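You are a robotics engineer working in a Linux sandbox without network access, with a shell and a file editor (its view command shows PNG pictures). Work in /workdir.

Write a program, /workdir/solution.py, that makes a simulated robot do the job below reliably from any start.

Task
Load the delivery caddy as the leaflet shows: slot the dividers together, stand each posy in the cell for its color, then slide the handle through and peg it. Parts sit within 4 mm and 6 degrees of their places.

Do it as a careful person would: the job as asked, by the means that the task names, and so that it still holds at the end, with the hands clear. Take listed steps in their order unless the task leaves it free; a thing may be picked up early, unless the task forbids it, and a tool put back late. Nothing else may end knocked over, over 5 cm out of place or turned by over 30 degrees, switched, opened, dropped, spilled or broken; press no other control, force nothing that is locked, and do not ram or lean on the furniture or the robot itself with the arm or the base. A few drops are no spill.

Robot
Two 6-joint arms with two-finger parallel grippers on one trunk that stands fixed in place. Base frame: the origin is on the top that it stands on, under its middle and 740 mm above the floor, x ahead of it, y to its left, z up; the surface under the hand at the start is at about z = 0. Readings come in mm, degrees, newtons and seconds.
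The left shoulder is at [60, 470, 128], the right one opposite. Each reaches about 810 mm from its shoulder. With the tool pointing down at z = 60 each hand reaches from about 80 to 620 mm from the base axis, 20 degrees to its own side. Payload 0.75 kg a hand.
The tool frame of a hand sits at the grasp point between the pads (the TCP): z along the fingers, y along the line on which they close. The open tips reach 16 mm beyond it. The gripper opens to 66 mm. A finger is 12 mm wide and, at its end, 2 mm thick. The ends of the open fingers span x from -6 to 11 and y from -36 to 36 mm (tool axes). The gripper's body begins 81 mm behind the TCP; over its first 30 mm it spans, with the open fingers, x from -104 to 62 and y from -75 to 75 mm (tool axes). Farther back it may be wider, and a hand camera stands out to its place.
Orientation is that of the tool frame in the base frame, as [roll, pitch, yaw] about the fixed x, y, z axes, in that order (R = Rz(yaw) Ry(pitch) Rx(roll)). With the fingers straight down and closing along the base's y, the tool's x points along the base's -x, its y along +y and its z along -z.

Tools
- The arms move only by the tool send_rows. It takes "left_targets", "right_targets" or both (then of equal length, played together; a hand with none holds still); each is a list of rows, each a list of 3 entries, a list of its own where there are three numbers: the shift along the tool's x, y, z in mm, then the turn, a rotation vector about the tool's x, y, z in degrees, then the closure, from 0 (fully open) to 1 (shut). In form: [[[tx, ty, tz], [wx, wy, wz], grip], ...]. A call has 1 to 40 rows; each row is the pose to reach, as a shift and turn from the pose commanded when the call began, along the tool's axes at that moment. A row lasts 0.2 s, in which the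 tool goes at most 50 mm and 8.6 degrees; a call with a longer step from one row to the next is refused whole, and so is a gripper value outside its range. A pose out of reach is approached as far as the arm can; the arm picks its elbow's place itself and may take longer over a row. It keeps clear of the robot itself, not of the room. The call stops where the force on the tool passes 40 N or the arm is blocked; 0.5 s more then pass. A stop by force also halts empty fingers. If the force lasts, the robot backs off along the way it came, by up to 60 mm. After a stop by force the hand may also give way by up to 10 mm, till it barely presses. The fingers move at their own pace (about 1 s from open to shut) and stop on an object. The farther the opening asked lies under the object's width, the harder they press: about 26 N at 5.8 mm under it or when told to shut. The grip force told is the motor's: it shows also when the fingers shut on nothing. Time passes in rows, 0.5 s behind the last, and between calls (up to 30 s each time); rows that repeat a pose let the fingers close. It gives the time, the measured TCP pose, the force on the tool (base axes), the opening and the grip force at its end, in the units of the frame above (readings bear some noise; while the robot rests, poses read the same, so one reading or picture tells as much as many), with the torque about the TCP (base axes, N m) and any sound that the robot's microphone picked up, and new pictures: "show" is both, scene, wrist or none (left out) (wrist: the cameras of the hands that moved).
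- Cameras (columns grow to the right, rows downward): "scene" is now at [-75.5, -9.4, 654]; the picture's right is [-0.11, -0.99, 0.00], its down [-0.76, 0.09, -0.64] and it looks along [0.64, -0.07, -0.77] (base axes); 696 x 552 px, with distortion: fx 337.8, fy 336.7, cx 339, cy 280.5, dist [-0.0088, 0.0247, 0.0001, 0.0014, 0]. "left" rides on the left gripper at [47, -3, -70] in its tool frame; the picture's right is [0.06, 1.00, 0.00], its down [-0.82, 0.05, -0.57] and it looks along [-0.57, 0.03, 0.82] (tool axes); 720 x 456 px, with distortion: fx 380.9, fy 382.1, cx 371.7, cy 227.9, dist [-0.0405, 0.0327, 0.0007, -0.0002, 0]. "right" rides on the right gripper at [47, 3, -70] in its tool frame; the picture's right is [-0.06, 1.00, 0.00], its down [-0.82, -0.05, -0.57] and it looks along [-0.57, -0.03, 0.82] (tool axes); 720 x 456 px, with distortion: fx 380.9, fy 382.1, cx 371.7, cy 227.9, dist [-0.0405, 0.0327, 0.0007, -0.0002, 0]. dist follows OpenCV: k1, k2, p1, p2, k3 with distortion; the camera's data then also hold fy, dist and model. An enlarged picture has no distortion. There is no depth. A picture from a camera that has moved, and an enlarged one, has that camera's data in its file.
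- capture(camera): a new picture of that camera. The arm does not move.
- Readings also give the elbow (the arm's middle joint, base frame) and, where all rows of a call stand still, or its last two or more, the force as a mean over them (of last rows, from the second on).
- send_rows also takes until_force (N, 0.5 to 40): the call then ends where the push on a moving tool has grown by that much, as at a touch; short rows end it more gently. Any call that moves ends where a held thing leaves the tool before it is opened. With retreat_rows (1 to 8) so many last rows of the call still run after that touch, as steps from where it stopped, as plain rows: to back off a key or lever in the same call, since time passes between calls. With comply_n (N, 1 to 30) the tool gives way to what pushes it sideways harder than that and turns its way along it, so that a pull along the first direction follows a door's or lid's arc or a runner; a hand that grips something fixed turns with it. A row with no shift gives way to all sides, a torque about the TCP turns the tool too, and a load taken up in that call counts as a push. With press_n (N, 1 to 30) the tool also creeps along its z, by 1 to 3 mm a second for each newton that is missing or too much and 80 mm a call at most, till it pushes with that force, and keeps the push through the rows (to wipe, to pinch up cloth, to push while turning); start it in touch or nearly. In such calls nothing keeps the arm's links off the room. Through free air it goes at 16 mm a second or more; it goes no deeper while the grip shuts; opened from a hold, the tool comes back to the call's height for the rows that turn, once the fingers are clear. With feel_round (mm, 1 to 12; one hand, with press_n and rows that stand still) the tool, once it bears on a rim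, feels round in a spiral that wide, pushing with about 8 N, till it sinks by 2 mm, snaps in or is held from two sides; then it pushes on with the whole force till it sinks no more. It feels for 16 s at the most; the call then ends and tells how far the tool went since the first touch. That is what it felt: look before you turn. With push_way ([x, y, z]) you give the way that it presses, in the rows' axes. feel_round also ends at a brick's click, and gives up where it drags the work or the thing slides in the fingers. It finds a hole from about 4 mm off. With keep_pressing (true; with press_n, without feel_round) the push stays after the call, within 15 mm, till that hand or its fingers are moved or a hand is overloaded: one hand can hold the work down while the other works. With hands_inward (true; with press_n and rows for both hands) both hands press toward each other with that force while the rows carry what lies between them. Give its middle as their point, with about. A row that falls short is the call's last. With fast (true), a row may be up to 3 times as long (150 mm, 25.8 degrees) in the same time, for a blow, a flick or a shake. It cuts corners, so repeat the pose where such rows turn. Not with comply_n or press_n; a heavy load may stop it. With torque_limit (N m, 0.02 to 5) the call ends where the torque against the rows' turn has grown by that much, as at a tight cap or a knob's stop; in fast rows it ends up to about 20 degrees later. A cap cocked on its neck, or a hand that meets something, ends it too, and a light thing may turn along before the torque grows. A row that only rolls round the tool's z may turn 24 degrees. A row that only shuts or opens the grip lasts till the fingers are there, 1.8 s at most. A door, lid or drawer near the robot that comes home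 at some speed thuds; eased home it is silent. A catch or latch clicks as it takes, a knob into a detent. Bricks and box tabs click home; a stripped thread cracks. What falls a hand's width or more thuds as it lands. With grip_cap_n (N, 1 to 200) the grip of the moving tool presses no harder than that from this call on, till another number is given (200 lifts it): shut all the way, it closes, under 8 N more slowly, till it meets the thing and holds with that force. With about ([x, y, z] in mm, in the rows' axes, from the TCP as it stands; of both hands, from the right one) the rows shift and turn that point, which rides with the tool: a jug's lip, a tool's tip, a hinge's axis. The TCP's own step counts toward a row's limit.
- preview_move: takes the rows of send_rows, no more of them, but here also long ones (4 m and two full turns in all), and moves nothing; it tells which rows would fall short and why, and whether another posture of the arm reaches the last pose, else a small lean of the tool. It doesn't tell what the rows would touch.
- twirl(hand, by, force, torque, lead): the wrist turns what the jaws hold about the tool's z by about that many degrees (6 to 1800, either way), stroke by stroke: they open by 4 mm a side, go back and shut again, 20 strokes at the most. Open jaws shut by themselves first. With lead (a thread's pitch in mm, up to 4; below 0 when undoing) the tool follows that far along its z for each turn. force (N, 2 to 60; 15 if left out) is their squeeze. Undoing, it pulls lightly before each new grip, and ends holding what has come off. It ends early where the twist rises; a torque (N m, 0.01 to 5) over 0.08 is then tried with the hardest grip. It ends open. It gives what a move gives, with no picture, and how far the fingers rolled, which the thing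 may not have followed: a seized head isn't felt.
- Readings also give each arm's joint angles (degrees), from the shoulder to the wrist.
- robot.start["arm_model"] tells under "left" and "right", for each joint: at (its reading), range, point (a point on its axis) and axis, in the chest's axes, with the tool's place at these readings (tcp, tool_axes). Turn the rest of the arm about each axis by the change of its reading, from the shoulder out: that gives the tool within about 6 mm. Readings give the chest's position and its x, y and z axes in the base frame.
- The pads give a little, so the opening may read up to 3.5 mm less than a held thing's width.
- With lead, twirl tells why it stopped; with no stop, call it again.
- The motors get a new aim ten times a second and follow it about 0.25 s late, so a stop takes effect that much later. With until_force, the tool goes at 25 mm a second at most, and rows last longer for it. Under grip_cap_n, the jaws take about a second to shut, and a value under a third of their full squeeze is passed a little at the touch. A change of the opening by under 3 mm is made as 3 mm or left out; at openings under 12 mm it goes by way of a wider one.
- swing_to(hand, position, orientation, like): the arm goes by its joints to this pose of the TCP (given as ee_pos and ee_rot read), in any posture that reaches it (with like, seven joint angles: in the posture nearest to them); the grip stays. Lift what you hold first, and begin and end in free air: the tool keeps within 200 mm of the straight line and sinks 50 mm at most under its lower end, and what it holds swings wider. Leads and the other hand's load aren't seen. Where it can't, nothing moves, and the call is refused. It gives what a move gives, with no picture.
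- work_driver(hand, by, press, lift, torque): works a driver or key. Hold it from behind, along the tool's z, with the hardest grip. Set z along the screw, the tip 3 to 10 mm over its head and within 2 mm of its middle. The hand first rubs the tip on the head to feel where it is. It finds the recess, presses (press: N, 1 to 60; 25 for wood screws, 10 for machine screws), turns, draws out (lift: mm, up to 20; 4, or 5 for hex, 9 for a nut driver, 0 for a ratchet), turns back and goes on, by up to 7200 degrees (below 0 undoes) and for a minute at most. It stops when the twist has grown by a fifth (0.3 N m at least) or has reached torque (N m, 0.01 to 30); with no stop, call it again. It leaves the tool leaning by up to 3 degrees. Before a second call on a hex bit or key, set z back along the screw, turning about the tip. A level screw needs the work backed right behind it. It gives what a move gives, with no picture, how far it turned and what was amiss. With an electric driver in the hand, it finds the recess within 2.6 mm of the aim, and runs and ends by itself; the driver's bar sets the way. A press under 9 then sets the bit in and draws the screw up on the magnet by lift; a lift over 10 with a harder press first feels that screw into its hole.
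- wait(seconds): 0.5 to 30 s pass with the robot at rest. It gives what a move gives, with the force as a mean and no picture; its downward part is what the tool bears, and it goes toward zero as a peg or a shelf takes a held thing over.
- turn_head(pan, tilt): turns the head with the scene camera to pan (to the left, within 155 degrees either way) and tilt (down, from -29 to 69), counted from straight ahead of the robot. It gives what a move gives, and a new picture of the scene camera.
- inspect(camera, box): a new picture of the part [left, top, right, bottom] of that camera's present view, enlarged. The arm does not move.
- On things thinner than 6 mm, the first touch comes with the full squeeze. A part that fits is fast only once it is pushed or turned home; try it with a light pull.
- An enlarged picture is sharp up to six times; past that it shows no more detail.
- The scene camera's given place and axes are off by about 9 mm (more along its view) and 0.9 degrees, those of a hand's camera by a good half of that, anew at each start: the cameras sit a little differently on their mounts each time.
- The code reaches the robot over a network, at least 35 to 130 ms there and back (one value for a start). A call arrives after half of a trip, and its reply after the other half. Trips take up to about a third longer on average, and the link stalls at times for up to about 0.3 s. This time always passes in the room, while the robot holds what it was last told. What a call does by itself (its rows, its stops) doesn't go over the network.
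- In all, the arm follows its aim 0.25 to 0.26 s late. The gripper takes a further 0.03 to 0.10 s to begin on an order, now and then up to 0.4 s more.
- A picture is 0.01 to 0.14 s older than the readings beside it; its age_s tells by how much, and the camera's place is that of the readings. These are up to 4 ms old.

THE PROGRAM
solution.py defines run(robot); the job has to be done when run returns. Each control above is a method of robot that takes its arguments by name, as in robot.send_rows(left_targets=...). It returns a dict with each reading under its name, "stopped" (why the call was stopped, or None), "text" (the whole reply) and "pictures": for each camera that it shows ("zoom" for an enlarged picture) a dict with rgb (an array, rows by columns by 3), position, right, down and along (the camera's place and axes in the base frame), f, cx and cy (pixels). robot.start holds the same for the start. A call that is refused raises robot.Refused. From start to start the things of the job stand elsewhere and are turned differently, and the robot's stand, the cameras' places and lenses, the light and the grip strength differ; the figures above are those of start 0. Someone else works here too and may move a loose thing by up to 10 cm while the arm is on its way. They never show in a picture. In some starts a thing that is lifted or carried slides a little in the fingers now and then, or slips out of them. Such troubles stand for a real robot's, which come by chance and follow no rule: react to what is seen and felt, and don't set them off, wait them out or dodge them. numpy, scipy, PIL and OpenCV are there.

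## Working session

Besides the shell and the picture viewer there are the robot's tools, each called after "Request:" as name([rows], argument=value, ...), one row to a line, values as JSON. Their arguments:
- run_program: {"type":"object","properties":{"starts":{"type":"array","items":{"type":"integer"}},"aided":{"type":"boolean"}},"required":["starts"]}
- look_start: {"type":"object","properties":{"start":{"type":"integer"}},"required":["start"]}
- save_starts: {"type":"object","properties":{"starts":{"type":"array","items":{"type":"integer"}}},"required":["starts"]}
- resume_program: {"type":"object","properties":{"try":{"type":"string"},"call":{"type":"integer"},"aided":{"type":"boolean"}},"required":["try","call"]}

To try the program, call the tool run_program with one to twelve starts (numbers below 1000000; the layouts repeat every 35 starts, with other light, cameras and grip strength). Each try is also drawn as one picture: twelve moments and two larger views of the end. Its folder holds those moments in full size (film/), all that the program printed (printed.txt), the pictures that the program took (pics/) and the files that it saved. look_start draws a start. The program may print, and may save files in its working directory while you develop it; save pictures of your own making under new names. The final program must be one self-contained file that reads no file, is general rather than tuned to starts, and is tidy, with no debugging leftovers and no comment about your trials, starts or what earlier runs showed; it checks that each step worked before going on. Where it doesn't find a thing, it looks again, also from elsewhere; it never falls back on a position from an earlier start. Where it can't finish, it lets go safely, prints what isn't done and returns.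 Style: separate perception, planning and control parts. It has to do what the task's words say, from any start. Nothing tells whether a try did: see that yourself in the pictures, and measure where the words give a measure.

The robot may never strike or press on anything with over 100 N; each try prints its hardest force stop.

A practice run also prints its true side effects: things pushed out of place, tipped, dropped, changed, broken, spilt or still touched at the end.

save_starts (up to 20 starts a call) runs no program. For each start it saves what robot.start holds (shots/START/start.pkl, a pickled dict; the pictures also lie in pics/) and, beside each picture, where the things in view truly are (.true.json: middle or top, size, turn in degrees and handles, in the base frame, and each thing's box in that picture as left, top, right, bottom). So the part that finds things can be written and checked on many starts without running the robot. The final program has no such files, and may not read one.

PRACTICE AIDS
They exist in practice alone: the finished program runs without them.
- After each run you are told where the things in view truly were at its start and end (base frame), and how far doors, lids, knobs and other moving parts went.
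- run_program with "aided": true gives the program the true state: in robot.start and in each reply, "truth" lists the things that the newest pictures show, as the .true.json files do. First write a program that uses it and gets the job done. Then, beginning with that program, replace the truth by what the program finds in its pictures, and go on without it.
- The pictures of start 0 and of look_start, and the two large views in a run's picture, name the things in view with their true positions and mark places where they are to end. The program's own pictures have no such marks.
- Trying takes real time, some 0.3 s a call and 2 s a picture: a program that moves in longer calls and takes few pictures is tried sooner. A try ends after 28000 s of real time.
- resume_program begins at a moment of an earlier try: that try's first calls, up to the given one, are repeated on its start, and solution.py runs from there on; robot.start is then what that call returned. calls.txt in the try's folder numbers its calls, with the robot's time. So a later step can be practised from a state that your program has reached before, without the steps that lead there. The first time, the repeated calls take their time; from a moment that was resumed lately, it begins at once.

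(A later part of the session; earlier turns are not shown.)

```bash
cd /workdir/dev; diff -ru src_v4 src | head -500
```

```text
diff -ru src_v4/a_geometry.py src/a_geometry.py
--- src_v4/a_geometry.py	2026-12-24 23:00:23.280648489 +0000
+++ src/a_geometry.py	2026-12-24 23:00:54.413609347 +0000
@@ -10,7 +10,7 @@
 import cv2
 import numpy as np
 from numpy.linalg import inv, norm
-from scipy.ndimage import distance_transform_edt, map_coordinates
+from scipy.ndimage import distance_transform_edt, map_coordinates, minimum_filter1d
 from scipy.optimize import least_squares
 from scipy.sparse.csgraph import dijkstra
 from scipy.spatial import ConvexHull
@@ -202,3 +202,18 @@
 
 def boxy_shape(boxes, balls=()):
     return Shape([], [cuboid(*b) for b in boxes], [block(*b) for b in boxes], balls)
+
+
+def clearance(centres, radii, obstacles, enough=25.0):
+    """The least gap between each set of balls and the obstacles, counted up to what is enough."""
+    radii = np.broadcast_to(radii, centres.shape[:-1])
+    gaps, reach = np.full(radii.shape, enough), radii[..., None] + enough
+    low, high = (centres - reach).reshape(-1, 3).min(0), (centres + reach).reshape(-1, 3).max(0)
+    for thing in obstacles:
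+        shape = thing.shape
+        box = apply(thing.pose, cuboid(*np.c_[shape.low, shape.high].ravel()))
+        if (box.max(0) > low).all() and (box.min(0) < high).all():
+            local = (centres - thing.position) @ thing.pose[:3, :3]
+            near = ((local > shape.low - reach) & (local < shape.high + reach)).all(-1)
+            gaps[near] = np.minimum(gaps[near], shape.distance(local[near]) - radii[near])
+    return gaps.min(-1)
diff -ru src_v4/b_kit.py src/b_kit.py
--- src_v4/b_kit.py	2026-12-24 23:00:23.280597249 +0000
+++ src/b_kit.py	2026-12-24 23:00:54.413731617 +0000
@@ -47,6 +47,13 @@
     return Shape(prism_edges(prism(outline, 1, -2, 2)), pieces, [block(-half, half, -2, 2, 0, 44)], balls, 2.0)
 
 
+def footing(pose):
+    """For a divider's pose: the level frame on its lower edge with y the way it leans, and the angle of that lean."""
+    foot, head = sorted(apply(pose, [0 * Z, DIVIDER_HEIGHT * Z]), key=lambda point: point[2])
+    along = pose[:3, 0] * np.copysign(1, np.cross(pose[:3, 0], head - foot)[2])
+    return shift(foot) @ turn(heading(along) * Z), np.degrees(np.arccos(unit(head - foot)[2]))
+
+
 def bar_shape():
     """Its frame is in its middle, x along it, z along the peg holes."""
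     body, tips = (prism(mirrored([(r, -r), (r, r)]), 0, -x, x) for r, x in ((9, BAR_HALF - 9), (6, BAR_HALF)))
diff -ru src_v4/f_find.py src/f_find.py
--- src_v4/f_find.py	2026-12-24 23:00:23.280958799 +0000
+++ src/f_find.py	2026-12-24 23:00:54.412635966 +0000
@@ -123,14 +123,14 @@
     def resolves(self, pose):
         return self.sharpness(pose) > 0.74
 
-    def finds(self, kind, shape, colours, rests, known):
+    def finds(self, kind, shape, colours, rests, known, doubt):
         """Things of the kind that rest in one of these ways and are not known yet, each with a rating."""
         looks = LOOKS[kind]
         for colour, (rank, rest) in itertools.product(colours, enumerate(rests)):
             for pose in filter(self.resolves, self.guesses(kind, colour, rest, known, 24 if colour == "white" else 10)):
                 fit = locate([self.view], shape, pose, looks.spread, known)
                 thing = Thing(kind, fit.pose, colour)
-                match = self.colour_match(thing, known)[1]
+                merit, match = fit.merit - doubt(thing), self.colour_match(thing, known)[1]
                 leeway = 0.35 * max(0, match - 0.65) if colour else 0   # a rose's colour makes up for faint edges
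-                if fit.merit + leeway > looks.quality and fit.share > 0.4 and match > 0.35:
-                    yield fit.merit + 0.2 * match - 0.07 * rank + 0.15 * np.log(self.sharpness(pose)), thing
+                if merit + leeway > looks.quality and fit.share > 0.4 and match > 0.35:
+                    yield merit + 0.2 * match - 0.07 * rank + 0.15 * np.log(self.sharpness(pose)), thing
diff -ru src_v4/f_scene.py src/f_scene.py
--- src_v4/f_scene.py	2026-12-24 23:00:23.281019019 +0000
+++ src/f_scene.py	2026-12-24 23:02:09.793358532 +0000
@@ -20,6 +20,7 @@
         self.kit = [self.caddy, rack, self.peg_block, self.bar, Thing("peg"), Thing("peg")]
         self.kit += [Thing("posy", colour=colour) for colour in BACK_ROW + FRONT_ROW]
         self.kit += [Thing(kind, carrier=rack, seat=seat) for kind, seat in PACKING]
+        self.mistaken = []      # things as they were thought to lie, where a closer look did not show them
 
     @property
     def things(self):
@@ -95,16 +96,36 @@
                 self.move(thing, fit.pose if fit.merit > LOOKS[thing.kind].quality else None)
         self.seek(searches)
 
-    def seek_on_rack(self, searches, divider):
+    def doubt(self, found):
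+        """What is taken off a find's rating for the times that it has proved wrong."""
+        return 0.08 * sum(wrong.kind == found.kind and overlap(found, wrong, 8) for wrong in self.mistaken)
+
+    def fallen_poses(self, divider):
+        """How a divider may lie or lean on what stands round the place that it was taken from:
+        for each distance to the side, the angles at which it sinks lowest."""
+        place = flat_pose(*divider.taken_from[:2, 3], heading(divider.taken_from[:, 0]))
+        sides, rolls = np.arange(-100, 101), np.arange(-90, 90, 3)
+        points = lattice(np.linspace(-0.9, 0.9, 7) * divider.shape.high[0], sides, range(2, 82, 2))
+        solid = clearance(apply(place, points)[:, None], 2.0, self.things, 1.0) < 0.1
+        skyline = (solid * points[:, 2]).reshape(7, len(sides), -1).max((0, 2), initial=2)
+        _, across, up = apply(rotations(0, rolls), np.outer(range(-20, 21), Z)).T
+        heights = (np.interp(sides[::2, None, None] + across, sides, skyline) - up).max(1)
+        lowest, kept = np.argwhere(heights == minimum_filter1d(heights, 9, mode="wrap")), []
+        for z, y, roll in sorted((heights[i, j], sides[2 * i], rolls[j]) for i, j in lowest):
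+            if all(abs(y - other_y) > 6 or abs(roll - other_roll) > 15 for other_y, other_roll in kept):
+                kept.append((y, roll))
+                yield from place @ shift(0, y, z) @ rotations(0, [roll, roll + 180]) @ shift(-DIVIDER_HEIGHT / 2 * Z)
+
+    def fallen_finds(self, searches, divider):
         """A divider that slips out as it is lifted falls back into its groove, or topples beside it."""
-        rated = [(0.82, None)]
-        for search, (z, roll) in itertools.product(searches, ((0, 0), (13, 90), (13, -90))):
-            pose = divider.taken_from @ shift(z * Z) @ turn(roll * X)
-            fit = locate([search.view], divider.shape, pose, (5, 5, 1.5, 2, 2, 3), self.things)
-            found = Thing(divider.kind, fit.pose)
-            if fit.share > 0.4 and not any(overlap(found, other) for other in self.things if other.kind != "rack"):
-                rated.append((fit.merit + 0.3 * search.colour_match(found, self.things)[1], fit.pose))
-        self.move(divider, max(rated, key=lambda pair: pair[0])[1])
+        for search, pose in itertools.product(searches, self.fallen_poses(divider)):
+            share, match = search.colour_match(Thing(divider.kind, pose), self.things)
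+            if search.resolves(pose) and share > 0.4 and match > 0.2:
+                fit = locate([search.view], divider.shape, pose, (6, 3, 1.2, 3, 1.5, 2.5), self.things, footing(pose)[0])
+                found = Thing(divider.kind, fit.pose)
+                merit, match = fit.merit - self.doubt(found), search.colour_match(found, self.things)[1]
+                if merit + 0.3 * match > 0.92 and fit.share > 0.3:
+                    yield merit + 0.2 * match, found
 
     def seek_in_posts(self, searches):
         """A bar that is let go in a post's eye stays there, level or tipped till it wedges."""
@@ -120,14 +141,12 @@
     def seek(self, searches):
         if self.bar.pose is None and self.bar.taken_from is not None:
             self.seek_in_posts(searches)
-        for thing in self.lost():
-            if "divider" in thing.kind and thing.carrier is None and thing.taken_from is not None:
-                self.seek_on_rack(searches, thing)
         for kind in 2 * list(LOOKS):        # what is found in the first round explains what it hides
             lost = [t for t in self.lost() if t.kind == kind and t.carrier is None]
             colours, rests = dict.fromkeys(t.colour for t in lost), LOOKS[kind].rests[:1 + self.surveyed]
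             rated = [pair for search in searches if lost
-                     for pair in search.finds(kind, self.loaded_shape(lost[0]), colours, rests, self.things)]
+                     for pair in search.finds(kind, self.loaded_shape(lost[0]), colours, rests, self.things, self.doubt)]
+            rated += [pair for t in lost if "divider" in kind and t.taken_from is not None for pair in self.fallen_finds(searches, t)]
             for _, found in sorted(rated, key=lambda pair: -pair[0]):
                 thing = next((t for t in lost if t.colour == found.colour and t.pose is None), None)
                 if thing and not any(overlap(found, other) for other in self.things):
@@ -170,8 +189,9 @@
     def check_before_grasp(self, arm, thing):
         """Measures a thing anew; the camera of the hand that is about to take it has the last word."""
         views = [self.rig.look(arm.hand, thing.corners), self.rig.look("scene", thing.corners, 60)]
-        spin, expected = 5 if isinstance(thing.shape, TurnedShape) else 1, thing.position
-        if not self.find(views, thing, (3, 3, 1, 0.3, 0.3, spin)) or norm(thing.position - expected) > 15:
+        spin, expected = 5 if isinstance(thing.shape, TurnedShape) else 1, Thing(thing.kind, thing.pose)
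+        if not self.find(views, thing, (3, 3, 1, 0.3, 0.3, spin)) or norm(thing.position - expected.position) > 15:
+            self.mistaken.append(expected)
             self.forget(thing)
             raise Astray(f"the {thing} is not where it was expected")
         self.find(views[:1], thing, (1, 1, 1, 0.2, 0.2, spin / 3), tries=[(1, 0)])
@@ -225,6 +245,6 @@
         return seated
 
 
-def overlap(thing, other):
+def overlap(thing, other, margin=0):
     inner = np.vstack([points for _, weight, points in LOOKS[thing.kind].marks if weight > 0])
-    return other.shape.distance(apply(inv(other.pose) @ thing.pose, inner)).min() < 0
+    return other.shape.distance(apply(inv(other.pose) @ thing.pose, inner)).min() < margin
diff -ru src_v4/g_plan.py src/g_plan.py
--- src_v4/g_plan.py	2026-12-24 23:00:23.280819119 +0000
+++ src/g_plan.py	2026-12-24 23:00:54.414340057 +0000
@@ -7,9 +7,12 @@
 Stage = namedtuple("Stage", "pose look tolerance")
 Offers = namedtuple("Offers", "prices postures")    # of holding a thing, for each symmetry and grip
 Pick = namedtuple("Pick", "arm grip width")
+Scoop = namedtuple("Scoop", "arm grip sweep upright")
+Drag = namedtuple("Drag", "arm grip way")
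 Insert = namedtuple("Insert", "arm stages")
 Lay = namedtuple("Lay", "arm pose")
 HandOver = namedtuple("HandOver", "arm pose pick")
+SCOOP_WIDTH = 16                # the room between the fingers for a leaning divider's upper edge
 
 
 def grip(point, lean, overhang, roll=0.0):
@@ -111,25 +114,11 @@
     return balls[:, :3] + np.multiply.outer(opening, np.outer(sides, Y)), balls[:, 3]
 
 
-def clearance(centres, radii, obstacles, enough=25.0):
-    """The least gap between each set of balls and the obstacles, counted up to what is enough."""
-    radii = np.broadcast_to(radii, centres.shape[:-1])
-    gaps, reach = np.full(radii.shape, enough), radii[..., None] + enough
-    low, high = (centres - reach).reshape(-1, 3).min(0), (centres + reach).reshape(-1, 3).max(0)
-    for thing in obstacles:
-        shape = thing.shape
-        box = apply(thing.pose, cuboid(*np.c_[shape.low, shape.high].ravel()))
-        if (box.max(0) > low).all() and (box.min(0) < high).all():
-            local = (centres - thing.position) @ thing.pose[:3, :3]
-            near = ((local > shape.low - reach) & (local < shape.high + reach)).all(-1)
-            gaps[near] = np.minimum(gaps[near], shape.distance(local[near]) - radii[near])
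-    return gaps.min(-1)
-
-
 class Planner:
     """Chooses arms, grips and routes in the scene as it was last seen."""
 
     DETOUR = 3.0                # the price of setting a thing down or handing it over on the way
+    CRAMPED = 9.0               # the price of a grip from which on a fallen divider is first freed
     SLIP = 0.12                 # how far a carried thing may swing in the fingers, in radians
     ROOM = np.array([18.0, 20.0, 140.0])    # kept in transit from things, from clutter and from the table
 
@@ -222,6 +211,11 @@
         """The price of bringing the thing to the end of one of the ways, and the first move of that."""
         grips, arms = GRIPS[thing.kind], list(self.rig.arms.values())
         holder = next((arm for arm in arms if arm.held is thing), None)
+        if not holder and "divider" in thing.kind and footing(thing.pose)[1] > 12 and self.pick_price(thing) > self.CRAMPED:
+            rescues = self.scoops if footing(thing.pose)[1] < 62 else self.drags
+            price, move = min([(np.inf, None), *rescues(thing)], key=lambda option: option[0])
+            if move:
+                return price + self.CRAMPED, move
         if holder:
             poses, widths = inv(holder.hold)[None], np.array([holder.opening])
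             starts = {holder: Offers(np.zeros((1, 1)), holder.q[None, None])}
@@ -250,13 +244,42 @@
         offers = {arm: self.rest_offers(arm, thing, pose, grips.poses, grips.widths) for arm in arms}
         return {arm: Offers(o.prices + grips.prices, o.postures) for arm, o in offers.items() if np.isfinite(o.prices).any()}
 
+    def scoops(self, divider):
+        """Options of standing a leaning divider up, with one finger behind its upper edge."""
+        foot, lean = footing(divider.pose)
+        angles = np.radians(np.linspace(lean, 10, 7))
+        arc = DIVIDER_HEIGHT * np.c_[0 * angles, np.sin(angles), np.cos(angles) - 1] + (0, 1 - open_for(SCOOP_WIDTH) / 2, 8)
+        sweep = np.array([foot @ shift(offset) for offset in [arc[0] + 4 * Y, *arc[arc[:, 1] > 0], 0 * Y]])
+        places = np.arange(-0.75, 0.75, 0.015) * divider.shape.high[0]
+        grips = np.array([grip((x, 0, 34), swing, 8) for x in places for swing in (-15, 0, 15)])
+        symmetries, own = GRIPS[divider.kind].symmetries, inv(divider.pose)
+        for arm in self.rig.arms.values():
+            prices = self.offers(arm, divider, [self.lift(divider) @ foot, *sweep[::-1]], grips, SCOOP_WIDTH).prices
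+            prices += np.abs(grips[:, 0, 3]) / 100
+            s, g = np.unravel_index(prices.argmin(), prices.shape)
+            tools = own @ sweep @ symmetries[s] @ grips[g]
+            yield prices[s, g], Scoop(arm, tools[0], tools[1:], own @ foot @ turn(lean * X) @ inv(own @ foot))
+
+    def drags(self, divider):
+        """Options of drawing a lying divider away from its neighbours, with the fingertips on its face."""
+        foot, middle = footing(divider.pose)[0], apply(divider.pose, DIVIDER_HEIGHT / 2 * Z)
+        face = shift(middle + 2 * Z - foot[:3, 3]) @ foot
+        grips = np.array([turn(yaw * Z) @ grip((0, 0, 0), lean, 0) for yaw in (0, 90) for lean in (0, 20, 40)])
+        symmetries = GRIPS[divider.kind].symmetries
+        for arm, way in itertools.product(self.rig.arms.values(), circle(30, 0, 8) @ foot[:3, :3].T):
+            prices = self.offers(arm, divider, [shift(f * way) @ face for f in (1, 0.5, 0)], grips, 4).prices
+            room = self.room(divider, np.array([shift(f * way) @ divider.pose for f in np.arange(0.1, 3, 0.1)]))
+            s, g = np.unravel_index(prices.argmin(), prices.shape)
+            yield (prices[s, g] + 10 * np.exp(-room / 20).mean(),
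+                   Drag(arm, inv(divider.pose) @ face @ symmetries[s] @ grips[g], way))
+
     def busy_parts(self, thing, move):
         """The arm's parts and the thing, at each of the poses between which the move takes place."""
-        model, hold = move.arm.model, inv(move.grip) if isinstance(move, Pick) else move.arm.hold
+        model, hold = move.arm.model, move.arm.hold if move.arm.held else inv(move.grip)
         if isinstance(move, Insert):
             poses = [self.scene.caddy.pose @ move.stages[i].pose for i in (0, -1)]
         else:
-            poses = [shift(z * Z) @ (thing if isinstance(move, Pick) else move).pose for z in (0, 60)]
+            poses = [shift(z * Z) @ (move if move.arm.held else thing).pose for z in (0, 60)]
         return [part for pose in poses for part in
                 [Thing(thing.kind, pose)] + model.parts(model.joints(pose @ inv(hold)), FULL_OPENING) if np.isfinite(part.pose).all()]
 
diff -ru src_v4/i_job.py src/i_job.py
--- src_v4/i_job.py	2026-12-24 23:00:23.280913469 +0000
+++ src/i_job.py	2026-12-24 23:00:54.414603177 +0000
@@ -91,13 +91,16 @@
 
     # Handling a thing
 
-    def grasp(self, thing, arm, grip, width):
+    def approach(self, thing, arm, grip, width):
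+        """Brings the open hand up to a grip, measuring the thing anew on the way."""
         arm.open_on_the_way(open_for(width))
         arm.standoff = standoff(thing, grip)
         self.travel(arm, arm.model.joints(thing.pose @ grip @ shift(-arm.standoff * Z)))
         self.scene.check_before_grasp(arm, thing)
         self.scene.glance()
         arm.glide(thing.pose @ grip @ shift((22 - arm.standoff) * Z))
+
+    def grasp(self, thing, arm, grip, width):
         try:
             arm.settle(thing.pose @ grip, 1.2, [(PAD_X, 0, 9)], tries=5)
             arm.set_opening(0, grip_cap_n=GRIPS[thing.kind].force)
@@ -111,10 +114,32 @@
         arm.held, arm.hold = thing, shift(-apply(hold @ grip, (PAD_X, 0, 9))[1] * Y) @ hold
 
     def pick(self, thing, arm, grip, width):
+        self.approach(thing, arm, grip, width)
         self.grasp(thing, arm, grip, width)
         thing.taken_from, thing.carrier = thing.pose, None
         arm.glide(self.planner.lift(thing) @ arm.pose)
 
+    def scoop(self, divider, arm, grip, sweep, upright):
+        """Stands a leaning divider up on its lower edge and picks it up."""
+        self.approach(divider, arm, grip, SCOOP_WIDTH)
+        arm.settle(shift(18 * Z) @ divider.pose @ grip, 1.0, [(PAD_X, 0, 9)], tries=5)
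+        for tool in [grip, *sweep[:-1]]:
+            arm.glide(divider.pose @ tool, step=5, learn=False)
+        divider.pose = divider.pose @ upright
+        self.grasp(divider, arm, inv(upright) @ sweep[-1], 4)
+        arm.glide(self.planner.lift(divider) @ arm.pose)
+
+    def drag(self, divider, arm, grip, way):
+        """Presses the fingertips lightly on a lying divider, draws it along, and looks where it has got to."""
+        self.approach(divider, arm, grip, 4)
+        arm.settle(shift(6 * Z) @ divider.pose @ grip, 1.2, [(PAD_X, 0, 9)], tries=5)
+        pressing = shift(-4 * Z) @ divider.pose @ grip
+        self.scene.forget(divider)
+        for tool in (pressing, shift(way) @ pressing):
+            arm.glide(tool, step=4, learn=False)
+        self.release(arm)
+        self.look_for(lambda: divider.pose is not None)
+
     def release(self, arm):
         arm.held = None
         arm.set_opening(max(open_for(arm.opening + 1) * (arm.closure == 1), arm.opening))
@@ -131,6 +156,7 @@
     def hand_over(self, arm, pose, pick):
         self.travel(arm, arm.model.joints(pose @ inv(arm.hold)))
         self.scene.check_in_hand(arm)
+        self.approach(arm.held, *pick)
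         self.grasp(arm.held, *pick)
         self.release(arm)
 
@@ -210,6 +236,10 @@
         self.stand_by(self.rig.other(move.arm), self.planner.busy_parts(thing, move))
         if isinstance(move, Pick):
             self.pick(thing, *move)
+        elif isinstance(move, Scoop):
+            self.scoop(thing, *move)
+        elif isinstance(move, Drag):
+            self.drag(thing, *move)
         elif isinstance(move, Lay):
             self.lay(*move)
         elif isinstance(move, HandOver):
```

```bash
cd /workdir; cp dev/v4_clean.py solution.py; md5sum solution.py; cat dev/src/f_scene.py
```

```text
43ba4e1a5a6a72b9669b28dbf21dcb1f  solution.py


# ======================================================================================
# Perception: keeping the picture of the scene up to date
# ======================================================================================
class Astray(Setback):
    """A thing is not where it was last seen."""


class Unseen(Setback):
    """The cameras do not make out a thing in the fingers."""


class Scene:
    """What is known about the things on the table."""

    def __init__(self, rig):
        self.rig, self.caddy, self.clutter, self.surveyed = rig, Thing("caddy"), Clutter(), False
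        rack, self.peg_block, self.bar = Thing("rack"), Thing("peg block"), Thing("bar")
        self.kit = [self.caddy, rack, self.peg_block, self.bar, Thing("peg"), Thing("peg")]
        self.kit += [Thing("posy", colour=colour) for colour in BACK_ROW + FRONT_ROW]
        self.kit += [Thing(kind, carrier=rack, seat=seat) for kind, seat in PACKING]
        self.mistaken = []      # things as they were thought to lie, where a closer look did not show them

    @property
    def things(self):
        return [t for t in self.kit if t.pose is not None]

    def lost(self):
        return [t for t in self.kit if t.pose is None]

    def others(self, thing):
        return [t for t in self.things if t is not thing]

    def riders(self, carrier):
        return [t for t in self.kit if t.carrier is carrier]

    def on_table(self):
        return [t for t in self.things if t.carrier is None and t not in self.rig.held()]

    def spare(self, step):
        return [t for t in self.things if (t.kind, t.colour) == (step.kind, step.colour) and t.carrier is not self.caddy]

    def eyes(self):
        """The poses of the eyes in the caddy's posts."""
        return [self.caddy.pose @ shift(x, 0, HANDLE_HEIGHT) for x in (EYE, -EYE) if self.caddy.pose is not None]

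    def threaded_bar(self):
        """The bar's pose in the caddy's frame if it runs through a post's eye."""
        for eye in self.eyes() if self.bar.pose is not None else ():
            if self.bar.shape.distance((inv(self.bar.pose) @ eye)[None, :3, 3])[0] < 3:
                return inv(self.caddy.pose) @ self.bar.pose
        return None

    def is_threaded(self, thing):
        return thing is self.bar and self.threaded_bar() is not None

    def move(self, thing, pose):
        """Notes a new pose, or None for an unknown one, for the thing and all that sits in it."""
        thing.pose = pose
        for rider in self.riders(thing):
            rider.pose = None if pose is None else pose @ rider.seat

    def loaded_shape(self, thing):
        parts = [(np.eye(4), thing.shape)] + [(rider.seat, rider.shape) for rider in self.riders(thing)]
        if len(parts) == 1:
            return thing.shape
        return Shape(np.vstack([apply(seat, shape.edges) for seat, shape in parts]),
                     [apply(seat, piece) for seat, shape in parts for piece in shape.pieces], thing.shape.blocks, spacing=4.0)

    def level(self, view):
        """Corrects the scene camera's mount so that the caddy stands flat on the table."""
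        guesses = Search(view).guesses("caddy", None, np.eye(4), [], 6)
        fit = max((locate([view], self.caddy.shape, pose, (9, 9, 9, 1, 1, 3)) for pose in guesses),
                  key=lambda f: f.merit, default=Fit(None))
        if fit.good():
            close = self.rig.look("scene", apply(fit.pose, self.caddy.shape.corners))
            fit = locate([close], self.caddy.shape, fit.pose, (6, 6, 6, 1, 1, 1))
        if not fit.good(0.75):
            raise Astray("the caddy is not in sight")
        self.move(self.caddy, flat_pose(*fit.pose[:2, 3], heading(fit.pose[:, 0])))
        self.rig.scene_mount = inv(view.told) @ self.caddy.pose @ inv(fit.pose) @ view.pose
        self.rig.place_view("scene", view)

    def update(self, views, anew=False):
        """Forgets the things whose colours (or anew, whose edges) are missing from the views, and
        looks in them for all that have no known place."""
        searches = [Search(view) for view in views]
        for thing in self.on_table():
            seen = [search.colour_match(thing, self.others(thing)) for search in searches if search.resolves(thing.pose)]
            matches = [match for share, match in seen if share > (0.3 if self.riders(thing) else 0.7)]
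            if matches and max(matches) < 0.25:
                self.move(thing, None)
            elif matches and anew:
                fit = locate(views, thing.shape, thing.pose, LOOKS[thing.kind].spread, self.others(thing))
                self.move(thing, fit.pose if fit.merit > LOOKS[thing.kind].quality else None)
        self.seek(searches)

    def doubt(self, found):
        """What is taken off a find's rating for the times that it has proved wrong."""
        return 0.08 * sum(wrong.kind == found.kind and overlap(found, wrong, 8) for wrong in self.mistaken)

    def fallen_poses(self, divider):
        """How a divider may lie or lean on what stands round the place that it was taken from:
        for each distance to the side, the angles at which it sinks lowest."""
        place = flat_pose(*divider.taken_from[:2, 3], heading(divider.taken_from[:, 0]))
        sides, rolls = np.arange(-100, 101), np.arange(-90, 90, 3)
        points = lattice(np.linspace(-0.9, 0.9, 7) * divider.shape.high[0], sides, range(2, 82, 2))
        solid = clearance(apply(place, points)[:, None], 2.0, self.things, 1.0) < 0.1
        skyline = (solid * points[:, 2]).reshape(7, len(sides), -1).max((0, 2), initial=2)
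        _, across, up = apply(rotations(0, rolls), np.outer(range(-20, 21), Z)).T
        heights = (np.interp(sides[::2, None, None] + across, sides, skyline) - up).max(1)
        lowest, kept = np.argwhere(heights == minimum_filter1d(heights, 9, mode="wrap")), []
        for z, y, roll in sorted((heights[i, j], sides[2 * i], rolls[j]) for i, j in lowest):
            if all(abs(y - other_y) > 6 or abs(roll - other_roll) > 15 for other_y, other_roll in kept):
                kept.append((y, roll))
                yield from place @ shift(0, y, z) @ rotations(0, [roll, roll + 180]) @ shift(-DIVIDER_HEIGHT / 2 * Z)

    def fallen_finds(self, searches, divider):
        """A divider that slips out as it is lifted falls back into its groove, or topples beside it."""
        for search, pose in itertools.product(searches, self.fallen_poses(divider)):
            share, match = search.colour_match(Thing(divider.kind, pose), self.things)
            if search.resolves(pose) and share > 0.4 and match > 0.2:
                fit = locate([search.view], divider.shape, pose, (6, 3, 1.2, 3, 1.5, 2.5), self.things, footing(pose)[0])
                found = Thing(divider.kind, fit.pose)
                merit, match = fit.merit - self.doubt(found), search.colour_match(found, self.things)[1]
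                if merit + 0.3 * match > 0.92 and fit.share > 0.3:
                    yield merit + 0.2 * match, found

    def seek_in_posts(self, searches):
        """A bar that is let go in a post's eye stays there, level or tipped till it wedges."""
        poses = [eye @ turn(tip * Y) @ shift(x * X) for eye in self.eyes() for tip in (0, WEDGED, -WEDGED) for x in range(-160, 161, 10)]
        rated = [(LOOKS["bar"].quality, None)]
        for search in searches:
            for pose in sorted(poses, key=lambda pose: -search.marks_match("bar", pose))[:6]:
                fit = locate([search.view], self.bar.shape, pose, (6, 1.5, 1.5, 0.5, 2.5, 2.5), self.things, pose)
                if fit.share > 0.4 and search.colour_match(Thing("bar", fit.pose), self.things)[1] > 0.35:
                    rated.append((fit.merit, fit.pose))
        self.move(self.bar, max(rated, key=lambda pair: pair[0])[1])

    def seek(self, searches):
        if self.bar.pose is None and self.bar.taken_from is not None:
            self.seek_in_posts(searches)
        for kind in 2 * list(LOOKS):        # what is found in the first round explains what it hides
            lost = [t for t in self.lost() if t.kind == kind and t.carrier is None]
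            colours, rests = dict.fromkeys(t.colour for t in lost), LOOKS[kind].rests[:1 + self.surveyed]
            rated = [pair for search in searches if lost
                     for pair in search.finds(kind, self.loaded_shape(lost[0]), colours, rests, self.things, self.doubt)]
            rated += [pair for t in lost if "divider" in kind and t.taken_from is not None for pair in self.fallen_finds(searches, t)]
            for _, found in sorted(rated, key=lambda pair: -pair[0]):
                thing = next((t for t in lost if t.colour == found.colour and t.pose is None), None)
                if thing and not any(overlap(found, other) for other in self.things):
                    self.move(thing, found.pose)

    def survey(self):
        """Takes in the whole table; the arms have to be out of the way."""
        view = self.rig.panorama()
        if not self.surveyed:
            self.level(view)
        self.update([view], anew=self.surveyed)
        self.clutter.carve(view, self.things)
        self.surveyed = True

    def glance(self):
        """Checks by their colours that the things in sight are still in their places."""
        search = Search(self.rig.look("scene"))
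        for thing in self.on_table():
            share, match = search.colour_match(thing, self.others(thing))
            if share > 0.7 and match < 0.15:
                raise Astray(f"the {thing} has been moved")

    def forget(self, thing):
        self.move(thing.carrier or thing, None)

    def find(self, views, thing, spread, pivot=None, tries=((1, 0), (3, 0)), quality=0.56):
        """Fits the thing near where it should be, and if that fails, farther around. Each try
        widens the spread by a factor, and swings the thing by an angle about the pivot's y."""
        fits = []
        for factor, swing in tries:
            pose = pivot @ turn(swing * Y) @ inv(pivot) @ thing.pose if swing else thing.pose
            fits.append(locate(views, thing.shape, pose, np.multiply(spread, factor), self.others(thing), pivot))
            if fits[-1].good(quality + 0.15, max(30, fits[0].count)):
                break
        fits = [fit for fit in fits if fit.good(quality, max(30, fits[0].count))]
        if fits:
            self.move(thing, max(fits, key=lambda fit: fit.merit).pose)
        return bool(fits)

    def check_before_grasp(self, arm, thing):
        """Measures a thing anew; the camera of the hand that is about to take it has the last word."""
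        views = [self.rig.look(arm.hand, thing.corners), self.rig.look("scene", thing.corners, 60)]
        spin, expected = 5 if isinstance(thing.shape, TurnedShape) else 1, Thing(thing.kind, thing.pose)
        if not self.find(views, thing, (3, 3, 1, 0.3, 0.3, spin)) or norm(thing.position - expected.position) > 15:
            self.mistaken.append(expected)
            self.forget(thing)
            raise Astray(f"the {thing} is not where it was expected")
        self.find(views[:1], thing, (1, 1, 1, 0.2, 0.2, spin / 3), tries=[(1, 0)])

    def check_caddy(self, view=None):
        """Measures the caddy anew, and tells how far it has moved."""
        before = self.caddy.corners
        if not self.find([view or self.rig.look("scene", before)], self.caddy, (2.5, 2.5, 0, 0, 0, 0.8), quality=0.68):
            self.forget(self.caddy)
            raise Astray("the caddy has been moved")
        return norm(self.caddy.corners - before, axis=1).max()

    def caddy_views(self, things):
        """Pictures of the caddy and the things. The caddy is found anew, and each camera set by it."""
        corners = np.vstack([t.corners for t in [self.caddy] + things])
        views = [self.rig.look(camera, corners) for camera in ("scene",) + HANDS]
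        self.check_caddy(views[0])
        for view in views[1:]:
            fit = camera_from_caddy(view, self.caddy, (1, 1, 1, 0.3, 0.3, 0.3), self.others(self.caddy))
            if fit.good(0.6, 80):
                view.pose = fit.pose
        return views

    def check_in_hand(self, arm):
        """Measures anew how the thing sits in the fingers, against the caddy."""
        views = [] if self.caddy.pose is None else self.caddy_views([arm.held])
        tries = [(1, 0), (3, 0), (6, 0)] + [(3, side * swing) for swing in (18, 36, 56) for side in (1, -1)]
        if not views or not self.find(views, arm.held, (2, 1.5, 2, 1.5, 3, 1), arm.pose @ shift(PAD_X, 0, 9), tries):
            raise Unseen(f"the {arm.held} is not made out in the fingers")
        arm.hold = inv(arm.pose) @ arm.held.pose

    def check_balance(self):
        """Measures the bar where it was let go in one post; it may have tipped there."""
        views = self.caddy_views([self.bar])
        eye = min(self.eyes(), key=lambda eye: norm(eye[:3, 3] - self.bar.position))
        if not self.find(views, self.bar, (2, 1, 1, 1, 2, 2), eye, [(1, 0), (1, WEDGED), (1, -WEDGED), (3, 0)]):
            self.forget(self.bar)
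            raise Astray("the bar has not stayed where it was let go")

    def check_seat(self, views, thing, step):
        """Measures a thing that was let go in the caddy, and tells whether it sits in its place."""
        if not self.find(views, thing, (1.5, 1.5, 1.5, 1, 1, 1)):
            thing.carrier = thing.pose = None
            return False
        thing.seat = inv(self.caddy.pose) @ thing.pose
        off = inv(step.seat) @ thing.seat
        middle = (thing.shape.low + thing.shape.high) / 2
        axes = [2] if isinstance(thing.shape, TurnedShape) else [0, 2]
        seated = norm(apply(off, middle) - middle) < 3.5 and np.abs(off[axes, axes]).min() > np.cos(np.radians(5))
        thing.carrier = self.caddy if seated else None
        return seated


def overlap(thing, other, margin=0):
    inner = np.vstack([points for _, weight, points in LOOKS[thing.kind].marks if weight > 0])
    return other.shape.distance(apply(inv(other.pose) @ thing.pose, inner)).min() < margin
```

```bash
cd /workdir; cat dev/src/i_job.py
```

```text
# ======================================================================================
# The job
# ======================================================================================
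class Jammed(Setback):
    """A thing does not go on into its seat."""


class Job:
    """Works through the steps, checking each, and looks again when one goes wrong."""

    SETBACKS = 7                # borne in one step before giving up
    SIGHTINGS = 7               # of the caddy, to calibrate an arm

    def __init__(self, robot):
        self.rig = Rig(robot)
        self.arms = list(self.rig.arms.values())
        self.scene = Scene(self.rig)
        self.planner = Planner(self.rig, self.scene)
        self.placed = {}        # the thing of each step that is done, by the step's name
        self.block_shifted = False

    # Getting about and looking round

    def travel(self, arm, goal):
        if norm(arm.q - goal) < 2 and norm(arm.pose[:3, 3] - arm.model.tool(goal)[:3, 3]) < 6:
            return
        if self.scene.is_threaded(arm.held):
            self.release(arm)
        if not arm.in_step:
            arm.resynchronise()
        arm.travel(self.planner.route(arm, goal))

    def stand_by(self, arm, busy=()):
        """Takes the arm to its own side, from where its camera watches the caddy."""
        self.travel(arm, self.planner.lookout(arm, busy))

    def park(self):
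        for arm in sorted(self.arms, key=lambda a: -a.model.side * a.pose[1, 3]):
            above = arm.model.joints(np.array([shift(z * Z) @ arm.pose for z in (120, 80, 40)]))
            for q in above[np.isfinite(strain(above)) & (arm.pose[2, 3] < 170)][:1]:
                self.travel(arm, q)
            self.travel(arm, arm.model.joints(arm.model.parked))

    def first_look(self):
        self.park()
        for pan, tilt in ((0, 56), (0, 48), (20, 56), (-20, 56)):
            self.rig.aim_head(pan, tilt)
            with suppress(Astray):
                return self.scene.survey()
        raise Astray("the caddy is not in sight")

    def look_for(self, wanted):
        """Looks at the whole table, then from near by with the hands' cameras, till the test is met."""
        self.park()
        self.scene.survey()
        if wanted():
            return
        for arm, q in self.planner.searching_postures():
            other = self.rig.other(arm)
            self.travel(other, other.model.joints(other.model.parked))
            self.travel(arm, q)
            self.scene.seek([Search(self.rig.look(arm.hand))])
            if wanted():
                return
        raise Astray("a part is nowhere to be seen")

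    def calibrate(self, arm):
        """Looks at the caddy from the postures that tell most about the arm's errors."""
        calibration, caddy = Calibration(arm.model), self.scene.caddy
        postures = self.planner.viewpoints(arm, caddy.position + 50 * Z, (240, 400))
        for _ in range(min(2 * self.SIGHTINGS, len(postures))):
            doubts = calibration.doubt(postures)
            best = np.argmax(np.log1p((doubts / calibration.MODEL_NOISE) ** 2).sum(1) - norm(postures - arm.q, axis=1) / 400)
            self.travel(arm, postures[best])
            arm.rest()
            view = self.rig.look(arm.hand)
            spread = np.clip(1.5 * doubts[best], (2, 2, 2, 0.6, 0.6, 0.6), (14, 14, 14, 3.5, 3.5, 3.5))
            fit = camera_from_caddy(view, caddy, spread, self.scene.others(caddy))
            if fit.good(0.7, 250):
                calibration.add(view, fit)
            if len(calibration.sightings) == self.SIGHTINGS:
                break
            postures = np.delete(postures, best, axis=0)
        self.stand_by(arm)
        if self.scene.check_caddy() > 1.5:
            raise Astray("the caddy has been moved")
        if len(calibration.sightings) < self.SIGHTINGS or np.median(norm(calibration.misfits(), axis=1)) > 4:
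            raise Astray(f"the {arm.hand} hand's camera does not find the caddy")

    # Handling a thing

    def approach(self, thing, arm, grip, width):
        """Brings the open hand up to a grip, measuring the thing anew on the way."""
        arm.open_on_the_way(open_for(width))
        arm.standoff = standoff(thing, grip)
        self.travel(arm, arm.model.joints(thing.pose @ grip @ shift(-arm.standoff * Z)))
        self.scene.check_before_grasp(arm, thing)
        self.scene.glance()
        arm.glide(thing.pose @ grip @ shift((22 - arm.standoff) * Z))

    def grasp(self, thing, arm, grip, width):
        try:
            arm.settle(thing.pose @ grip, 1.2, [(PAD_X, 0, 9)], tries=5)
            arm.set_opening(0, grip_cap_n=GRIPS[thing.kind].force)
            if not max(1.2, width - 4.5) < arm.opening < width + 6:
                self.scene.forget(thing)
                raise Astray(f"the fingers missed the {thing}")
        except Setback:
            self.release(arm)
            raise
        hold = inv(arm.pose) @ thing.pose
        arm.held, arm.hold = thing, shift(-apply(hold @ grip, (PAD_X, 0, 9))[1] * Y) @ hold

    def pick(self, thing, arm, grip, width):
        self.approach(thing, arm, grip, width)
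        self.grasp(thing, arm, grip, width)
        thing.taken_from, thing.carrier = thing.pose, None
        arm.glide(self.planner.lift(thing) @ arm.pose)

    def scoop(self, divider, arm, grip, sweep, upright):
        """Stands a leaning divider up on its lower edge and picks it up."""
        self.approach(divider, arm, grip, SCOOP_WIDTH)
        arm.settle(shift(18 * Z) @ divider.pose @ grip, 1.0, [(PAD_X, 0, 9)], tries=5)
        for tool in [grip, *sweep[:-1]]:
            arm.glide(divider.pose @ tool, step=5, learn=False)
        divider.pose = divider.pose @ upright
        self.grasp(divider, arm, inv(upright) @ sweep[-1], 4)
        arm.glide(self.planner.lift(divider) @ arm.pose)

    def drag(self, divider, arm, grip, way):
        """Presses the fingertips lightly on a lying divider, draws it along, and looks where it has got to."""
        self.approach(divider, arm, grip, 4)
        arm.settle(shift(6 * Z) @ divider.pose @ grip, 1.2, [(PAD_X, 0, 9)], tries=5)
        pressing = shift(-4 * Z) @ divider.pose @ grip
        self.scene.forget(divider)
        for tool in (pressing, shift(way) @ pressing):
            arm.glide(tool, step=4, learn=False)
        self.release(arm)
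        self.look_for(lambda: divider.pose is not None)

    def release(self, arm):
        arm.held = None
        arm.set_opening(max(open_for(arm.opening + 1) * (arm.closure == 1), arm.opening))
        arm.glide(arm.pose @ shift(-arm.standoff * Z))

    def lay(self, arm, pose):
        self.travel(arm, arm.model.joints(shift(35 * Z) @ pose @ inv(arm.hold)))
        with suppress(Unseen):
            self.scene.check_in_hand(arm)
        arm.glide(shift(8 * Z) @ pose @ inv(arm.hold))
        arm.glide(shift(-0.5 * Z) @ pose @ inv(arm.hold), step=4, learn=False)
        self.release(arm)

    def hand_over(self, arm, pose, pick):
        self.travel(arm, arm.model.joints(pose @ inv(arm.hold)))
        self.scene.check_in_hand(arm)
        self.approach(arm.held, *pick)
        self.grasp(arm.held, *pick)
        self.release(arm)

    def aim(self, arm, stage):
        return self.scene.caddy.pose @ stage.pose @ inv(arm.hold)

    def advance(self, arm, stage, way):
        """Takes the held thing to a stage of its way in, and makes sure that it has got there."""
        def lag():
            return (self.aim(arm, stage) - arm.pose)[:3, 3] @ way

        caddy_before = self.scene.caddy.position
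        arm.glide(self.aim(arm, stage), step=8, learn=bool(stage.tolerance))
        for radius in (2.0, 3.5):
            if lag() > 4.5:
                arm.wiggle(self.aim(arm, stage), way, radius)
        if stage.look and lag() <= 4.5:
            self.scene.check_in_hand(arm)
            if norm(self.scene.caddy.position - caddy_before) > 9 or lag() > 8:
                raise Jammed(f"the {arm.held} pushes against the caddy")
            if not stage.tolerance:
                arm.glide(self.aim(arm, stage), learn=False)
        elif lag() > 4.5:
            raise Jammed(f"the {arm.held} does not go in")
        if stage.tolerance:
            arm.settle(self.aim(arm, stage), stage.tolerance, apply(arm.hold, arm.held.shape.corners), tries=7)

    def insert(self, step, arm, stages):
        thing, planned = arm.held, self.aim(arm, stages[0])
        if not self.scene.is_threaded(thing):
            self.travel(arm, arm.model.joints(planned))
        self.scene.check_in_hand(arm)
        if norm(twist_of(inv(planned) @ self.aim(arm, stages[0]))) > 8:
            return      # it has slid in the fingers, so the way in is planned anew
        arm.glide(self.aim(arm, stages[0]))
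        way = self.scene.caddy.pose[:3, :3] @ unit((stages[-1].pose - stages[0].pose)[:3, 3])
        passed = []
        try:
            for stage in stages[1:]:
                passed.append(arm.pose)
                self.advance(arm, stage, way)
        except Setback:
            if arm.held:
                for pose in passed[::-1]:
                    arm.glide(pose, learn=False)
                raise
            # It has slipped out on its way in: the bar stays where it is, the others drop into their seats.
            thing.pose = (arm.pose if step is HANDLE else self.aim(arm, stages[-1])) @ arm.hold
        self.release(arm)
        if step is HANDLE and norm(thing.position - (self.scene.caddy.pose @ step.seat)[:3, 3]) > 10:
            return self.scene.check_balance()
        thing.carrier, thing.seat, self.placed[step.name] = self.scene.caddy, stages[-1].pose, thing
        self.review([other for other in STEPS if other is step or (step.kind == "peg" and other is HANDLE)])

    # The steps

    def review(self, steps):
        """Measures the things of these steps; a step whose thing is out of place is undone."""
        steps = [step for step in steps if step.name in self.placed]
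        views = self.scene.caddy_views([self.placed[step.name] for step in steps])
        amiss = [step.name for step in steps if not self.scene.check_seat(views, self.placed[step.name], step)]
        self.placed = {name: thing for name, thing in self.placed.items() if name not in amiss}
        if amiss:
            raise Setback(f"{amiss[0]} is not in its place")

    def make_move(self, step, things, directly=True):
        """Makes the best next move that brings one of the things nearer to the step's seat."""
        ways = ways_in(step, self.scene.threaded_bar())
        plans = [(*self.planner.next_move(thing, ways, directly), thing) for thing in things]
        _, move, thing = min(plans, key=lambda plan: plan[0])
        if move is None:
            self.put_back()
            raise Setback(f"no way was found to bring the {thing} to its place")
        self.carry_out(step, thing, move)

    def carry_out(self, step, thing, move):
        self.stand_by(self.rig.other(move.arm), self.planner.busy_parts(thing, move))
        if isinstance(move, Pick):
            self.pick(thing, *move)
        elif isinstance(move, Scoop):
            self.scoop(thing, *move)
        elif isinstance(move, Drag):
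            self.drag(thing, *move)
        elif isinstance(move, Lay):
            self.lay(*move)
        elif isinstance(move, HandOver):
            self.hand_over(*move)
        else:
            self.insert(step, *move)

    def spare(self, step, how_many=1):
        """The things that could serve for the step, looked for if need be."""
        def enough():
            return self.scene.caddy.pose is not None and len(self.scene.spare(step)) >= how_many

        if not enough():
            self.look_for(enough)
        return self.scene.spare(step)

    def candidates(self, step):
        """The things to choose from for the step. One that is lodged above the table has to go first."""
        spare = self.spare(step)
        lodged = [t for t in spare if t.taken_from is not None and t.corners[:, 2].min() > 5]
        seat = (self.scene.caddy.pose @ step.seat)[:3, 3]
        return sorted(lodged, key=lambda t: norm(t.position - seat))[:1] or spare

    def make_room(self):
        """Shifts the peg block, once at most, if it keeps the fingers from a peg."""
        block = self.scene.peg_block
        for peg in self.scene.spare(STEPS[-1]):
            if block.pose is not None and not self.block_shifted and not self.rig.held():
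                for move in self.planner.room_for(peg, block):
                    self.block_shifted = isinstance(move, Lay)
                    self.carry_out(None, block, move)

    def free_pegs(self):
        """Lays aside pegs that the handle's ends would put out of the hands' reach."""
        pegs = self.spare(STEPS[-1], sum(step.kind == "peg" for step in self.undone()))
        ends = apply(self.scene.caddy.pose, [BAR_HALF * X, -BAR_HALF * X])
        for peg in sorted(pegs, key=lambda peg: peg not in self.rig.held()):
            if not self.rig.held() and norm(ends - peg.position, axis=1).min() < 100:
                self.make_move(STEPS[-1], [peg], directly=False)
            if peg in self.rig.held():
                self.make_move(STEPS[-1], [peg], directly=False)

    def place(self, step):
        if self.scene.peg_block in self.rig.held():
            self.put_back()
        if step.kind in ("bar", "peg"):
            self.make_room()
        if step is HANDLE:
            self.free_pegs()
        for _ in range(10):
            self.make_move(step, self.rig.held() or self.candidates(step))
            if step.name in self.placed:
                return
        raise Setback(f"{step.name} gets no nearer to its place")

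    def put_back(self):
        for arm in self.arms:
            if self.scene.is_threaded(arm.held):
                self.release(arm)
            elif arm.held:
                self.lay(arm, self.planner.resting_place(arm))

    def recover(self, thoroughly):
        """Frees a hand that has lost its thing, and brings the picture of the scene up to date."""
        for arm in self.arms:
            if (arm.closure == 1 and not arm.held) or self.scene.is_threaded(arm.held):
                self.release(arm)
        self.scene.update([self.rig.look(hand) for hand in HANDS] + [self.rig.panorama()])
        if thoroughly or self.scene.lost():
            self.look_for(lambda: self.scene.caddy.pose is not None)

    def persist(self, action, *arguments):
        """Tries the action till it works, looking round after each setback; after three, with a fresh grip."""
        for attempt in range(self.SETBACKS):
            try:
                if attempt:
                    self.recover(thoroughly=attempt % 2 == 0)
                if attempt == 3:
                    self.put_back()
                return action(*arguments)
            except Setback as setback:
                print(f"Setback: {setback}.")
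        raise Setback("too many setbacks")

    def undone(self):
        return [step for step in STEPS if step.name not in self.placed]

    def next_step(self):
        """Does the first step that is not done, and after the last of a kind checks all of that kind."""
        for step in self.undone()[:1]:
            self.place(step)
            if step.kind in ("posy", "peg") and all(other.kind != step.kind for other in self.undone()):
                for arm in self.arms:
                    self.stand_by(arm)
                self.review([other for other in STEPS if other.kind == step.kind])

    def work(self):
        self.first_look()
        for arm in self.arms:
            self.persist(self.calibrate, arm)
        for _ in range(2 * len(STEPS)):
            self.persist(self.next_step)


def run(robot):
    job = Job(robot)
    try:
        job.work()
    except Setback as setback:
        print(f"Giving up: {setback}.")
        with suppress(Setback):
            job.put_back()
    with suppress(Setback):
        job.park()
    print("Not done: " + ", ".join(step.name for step in job.undone()) if job.undone() else "The caddy is loaded.")
```

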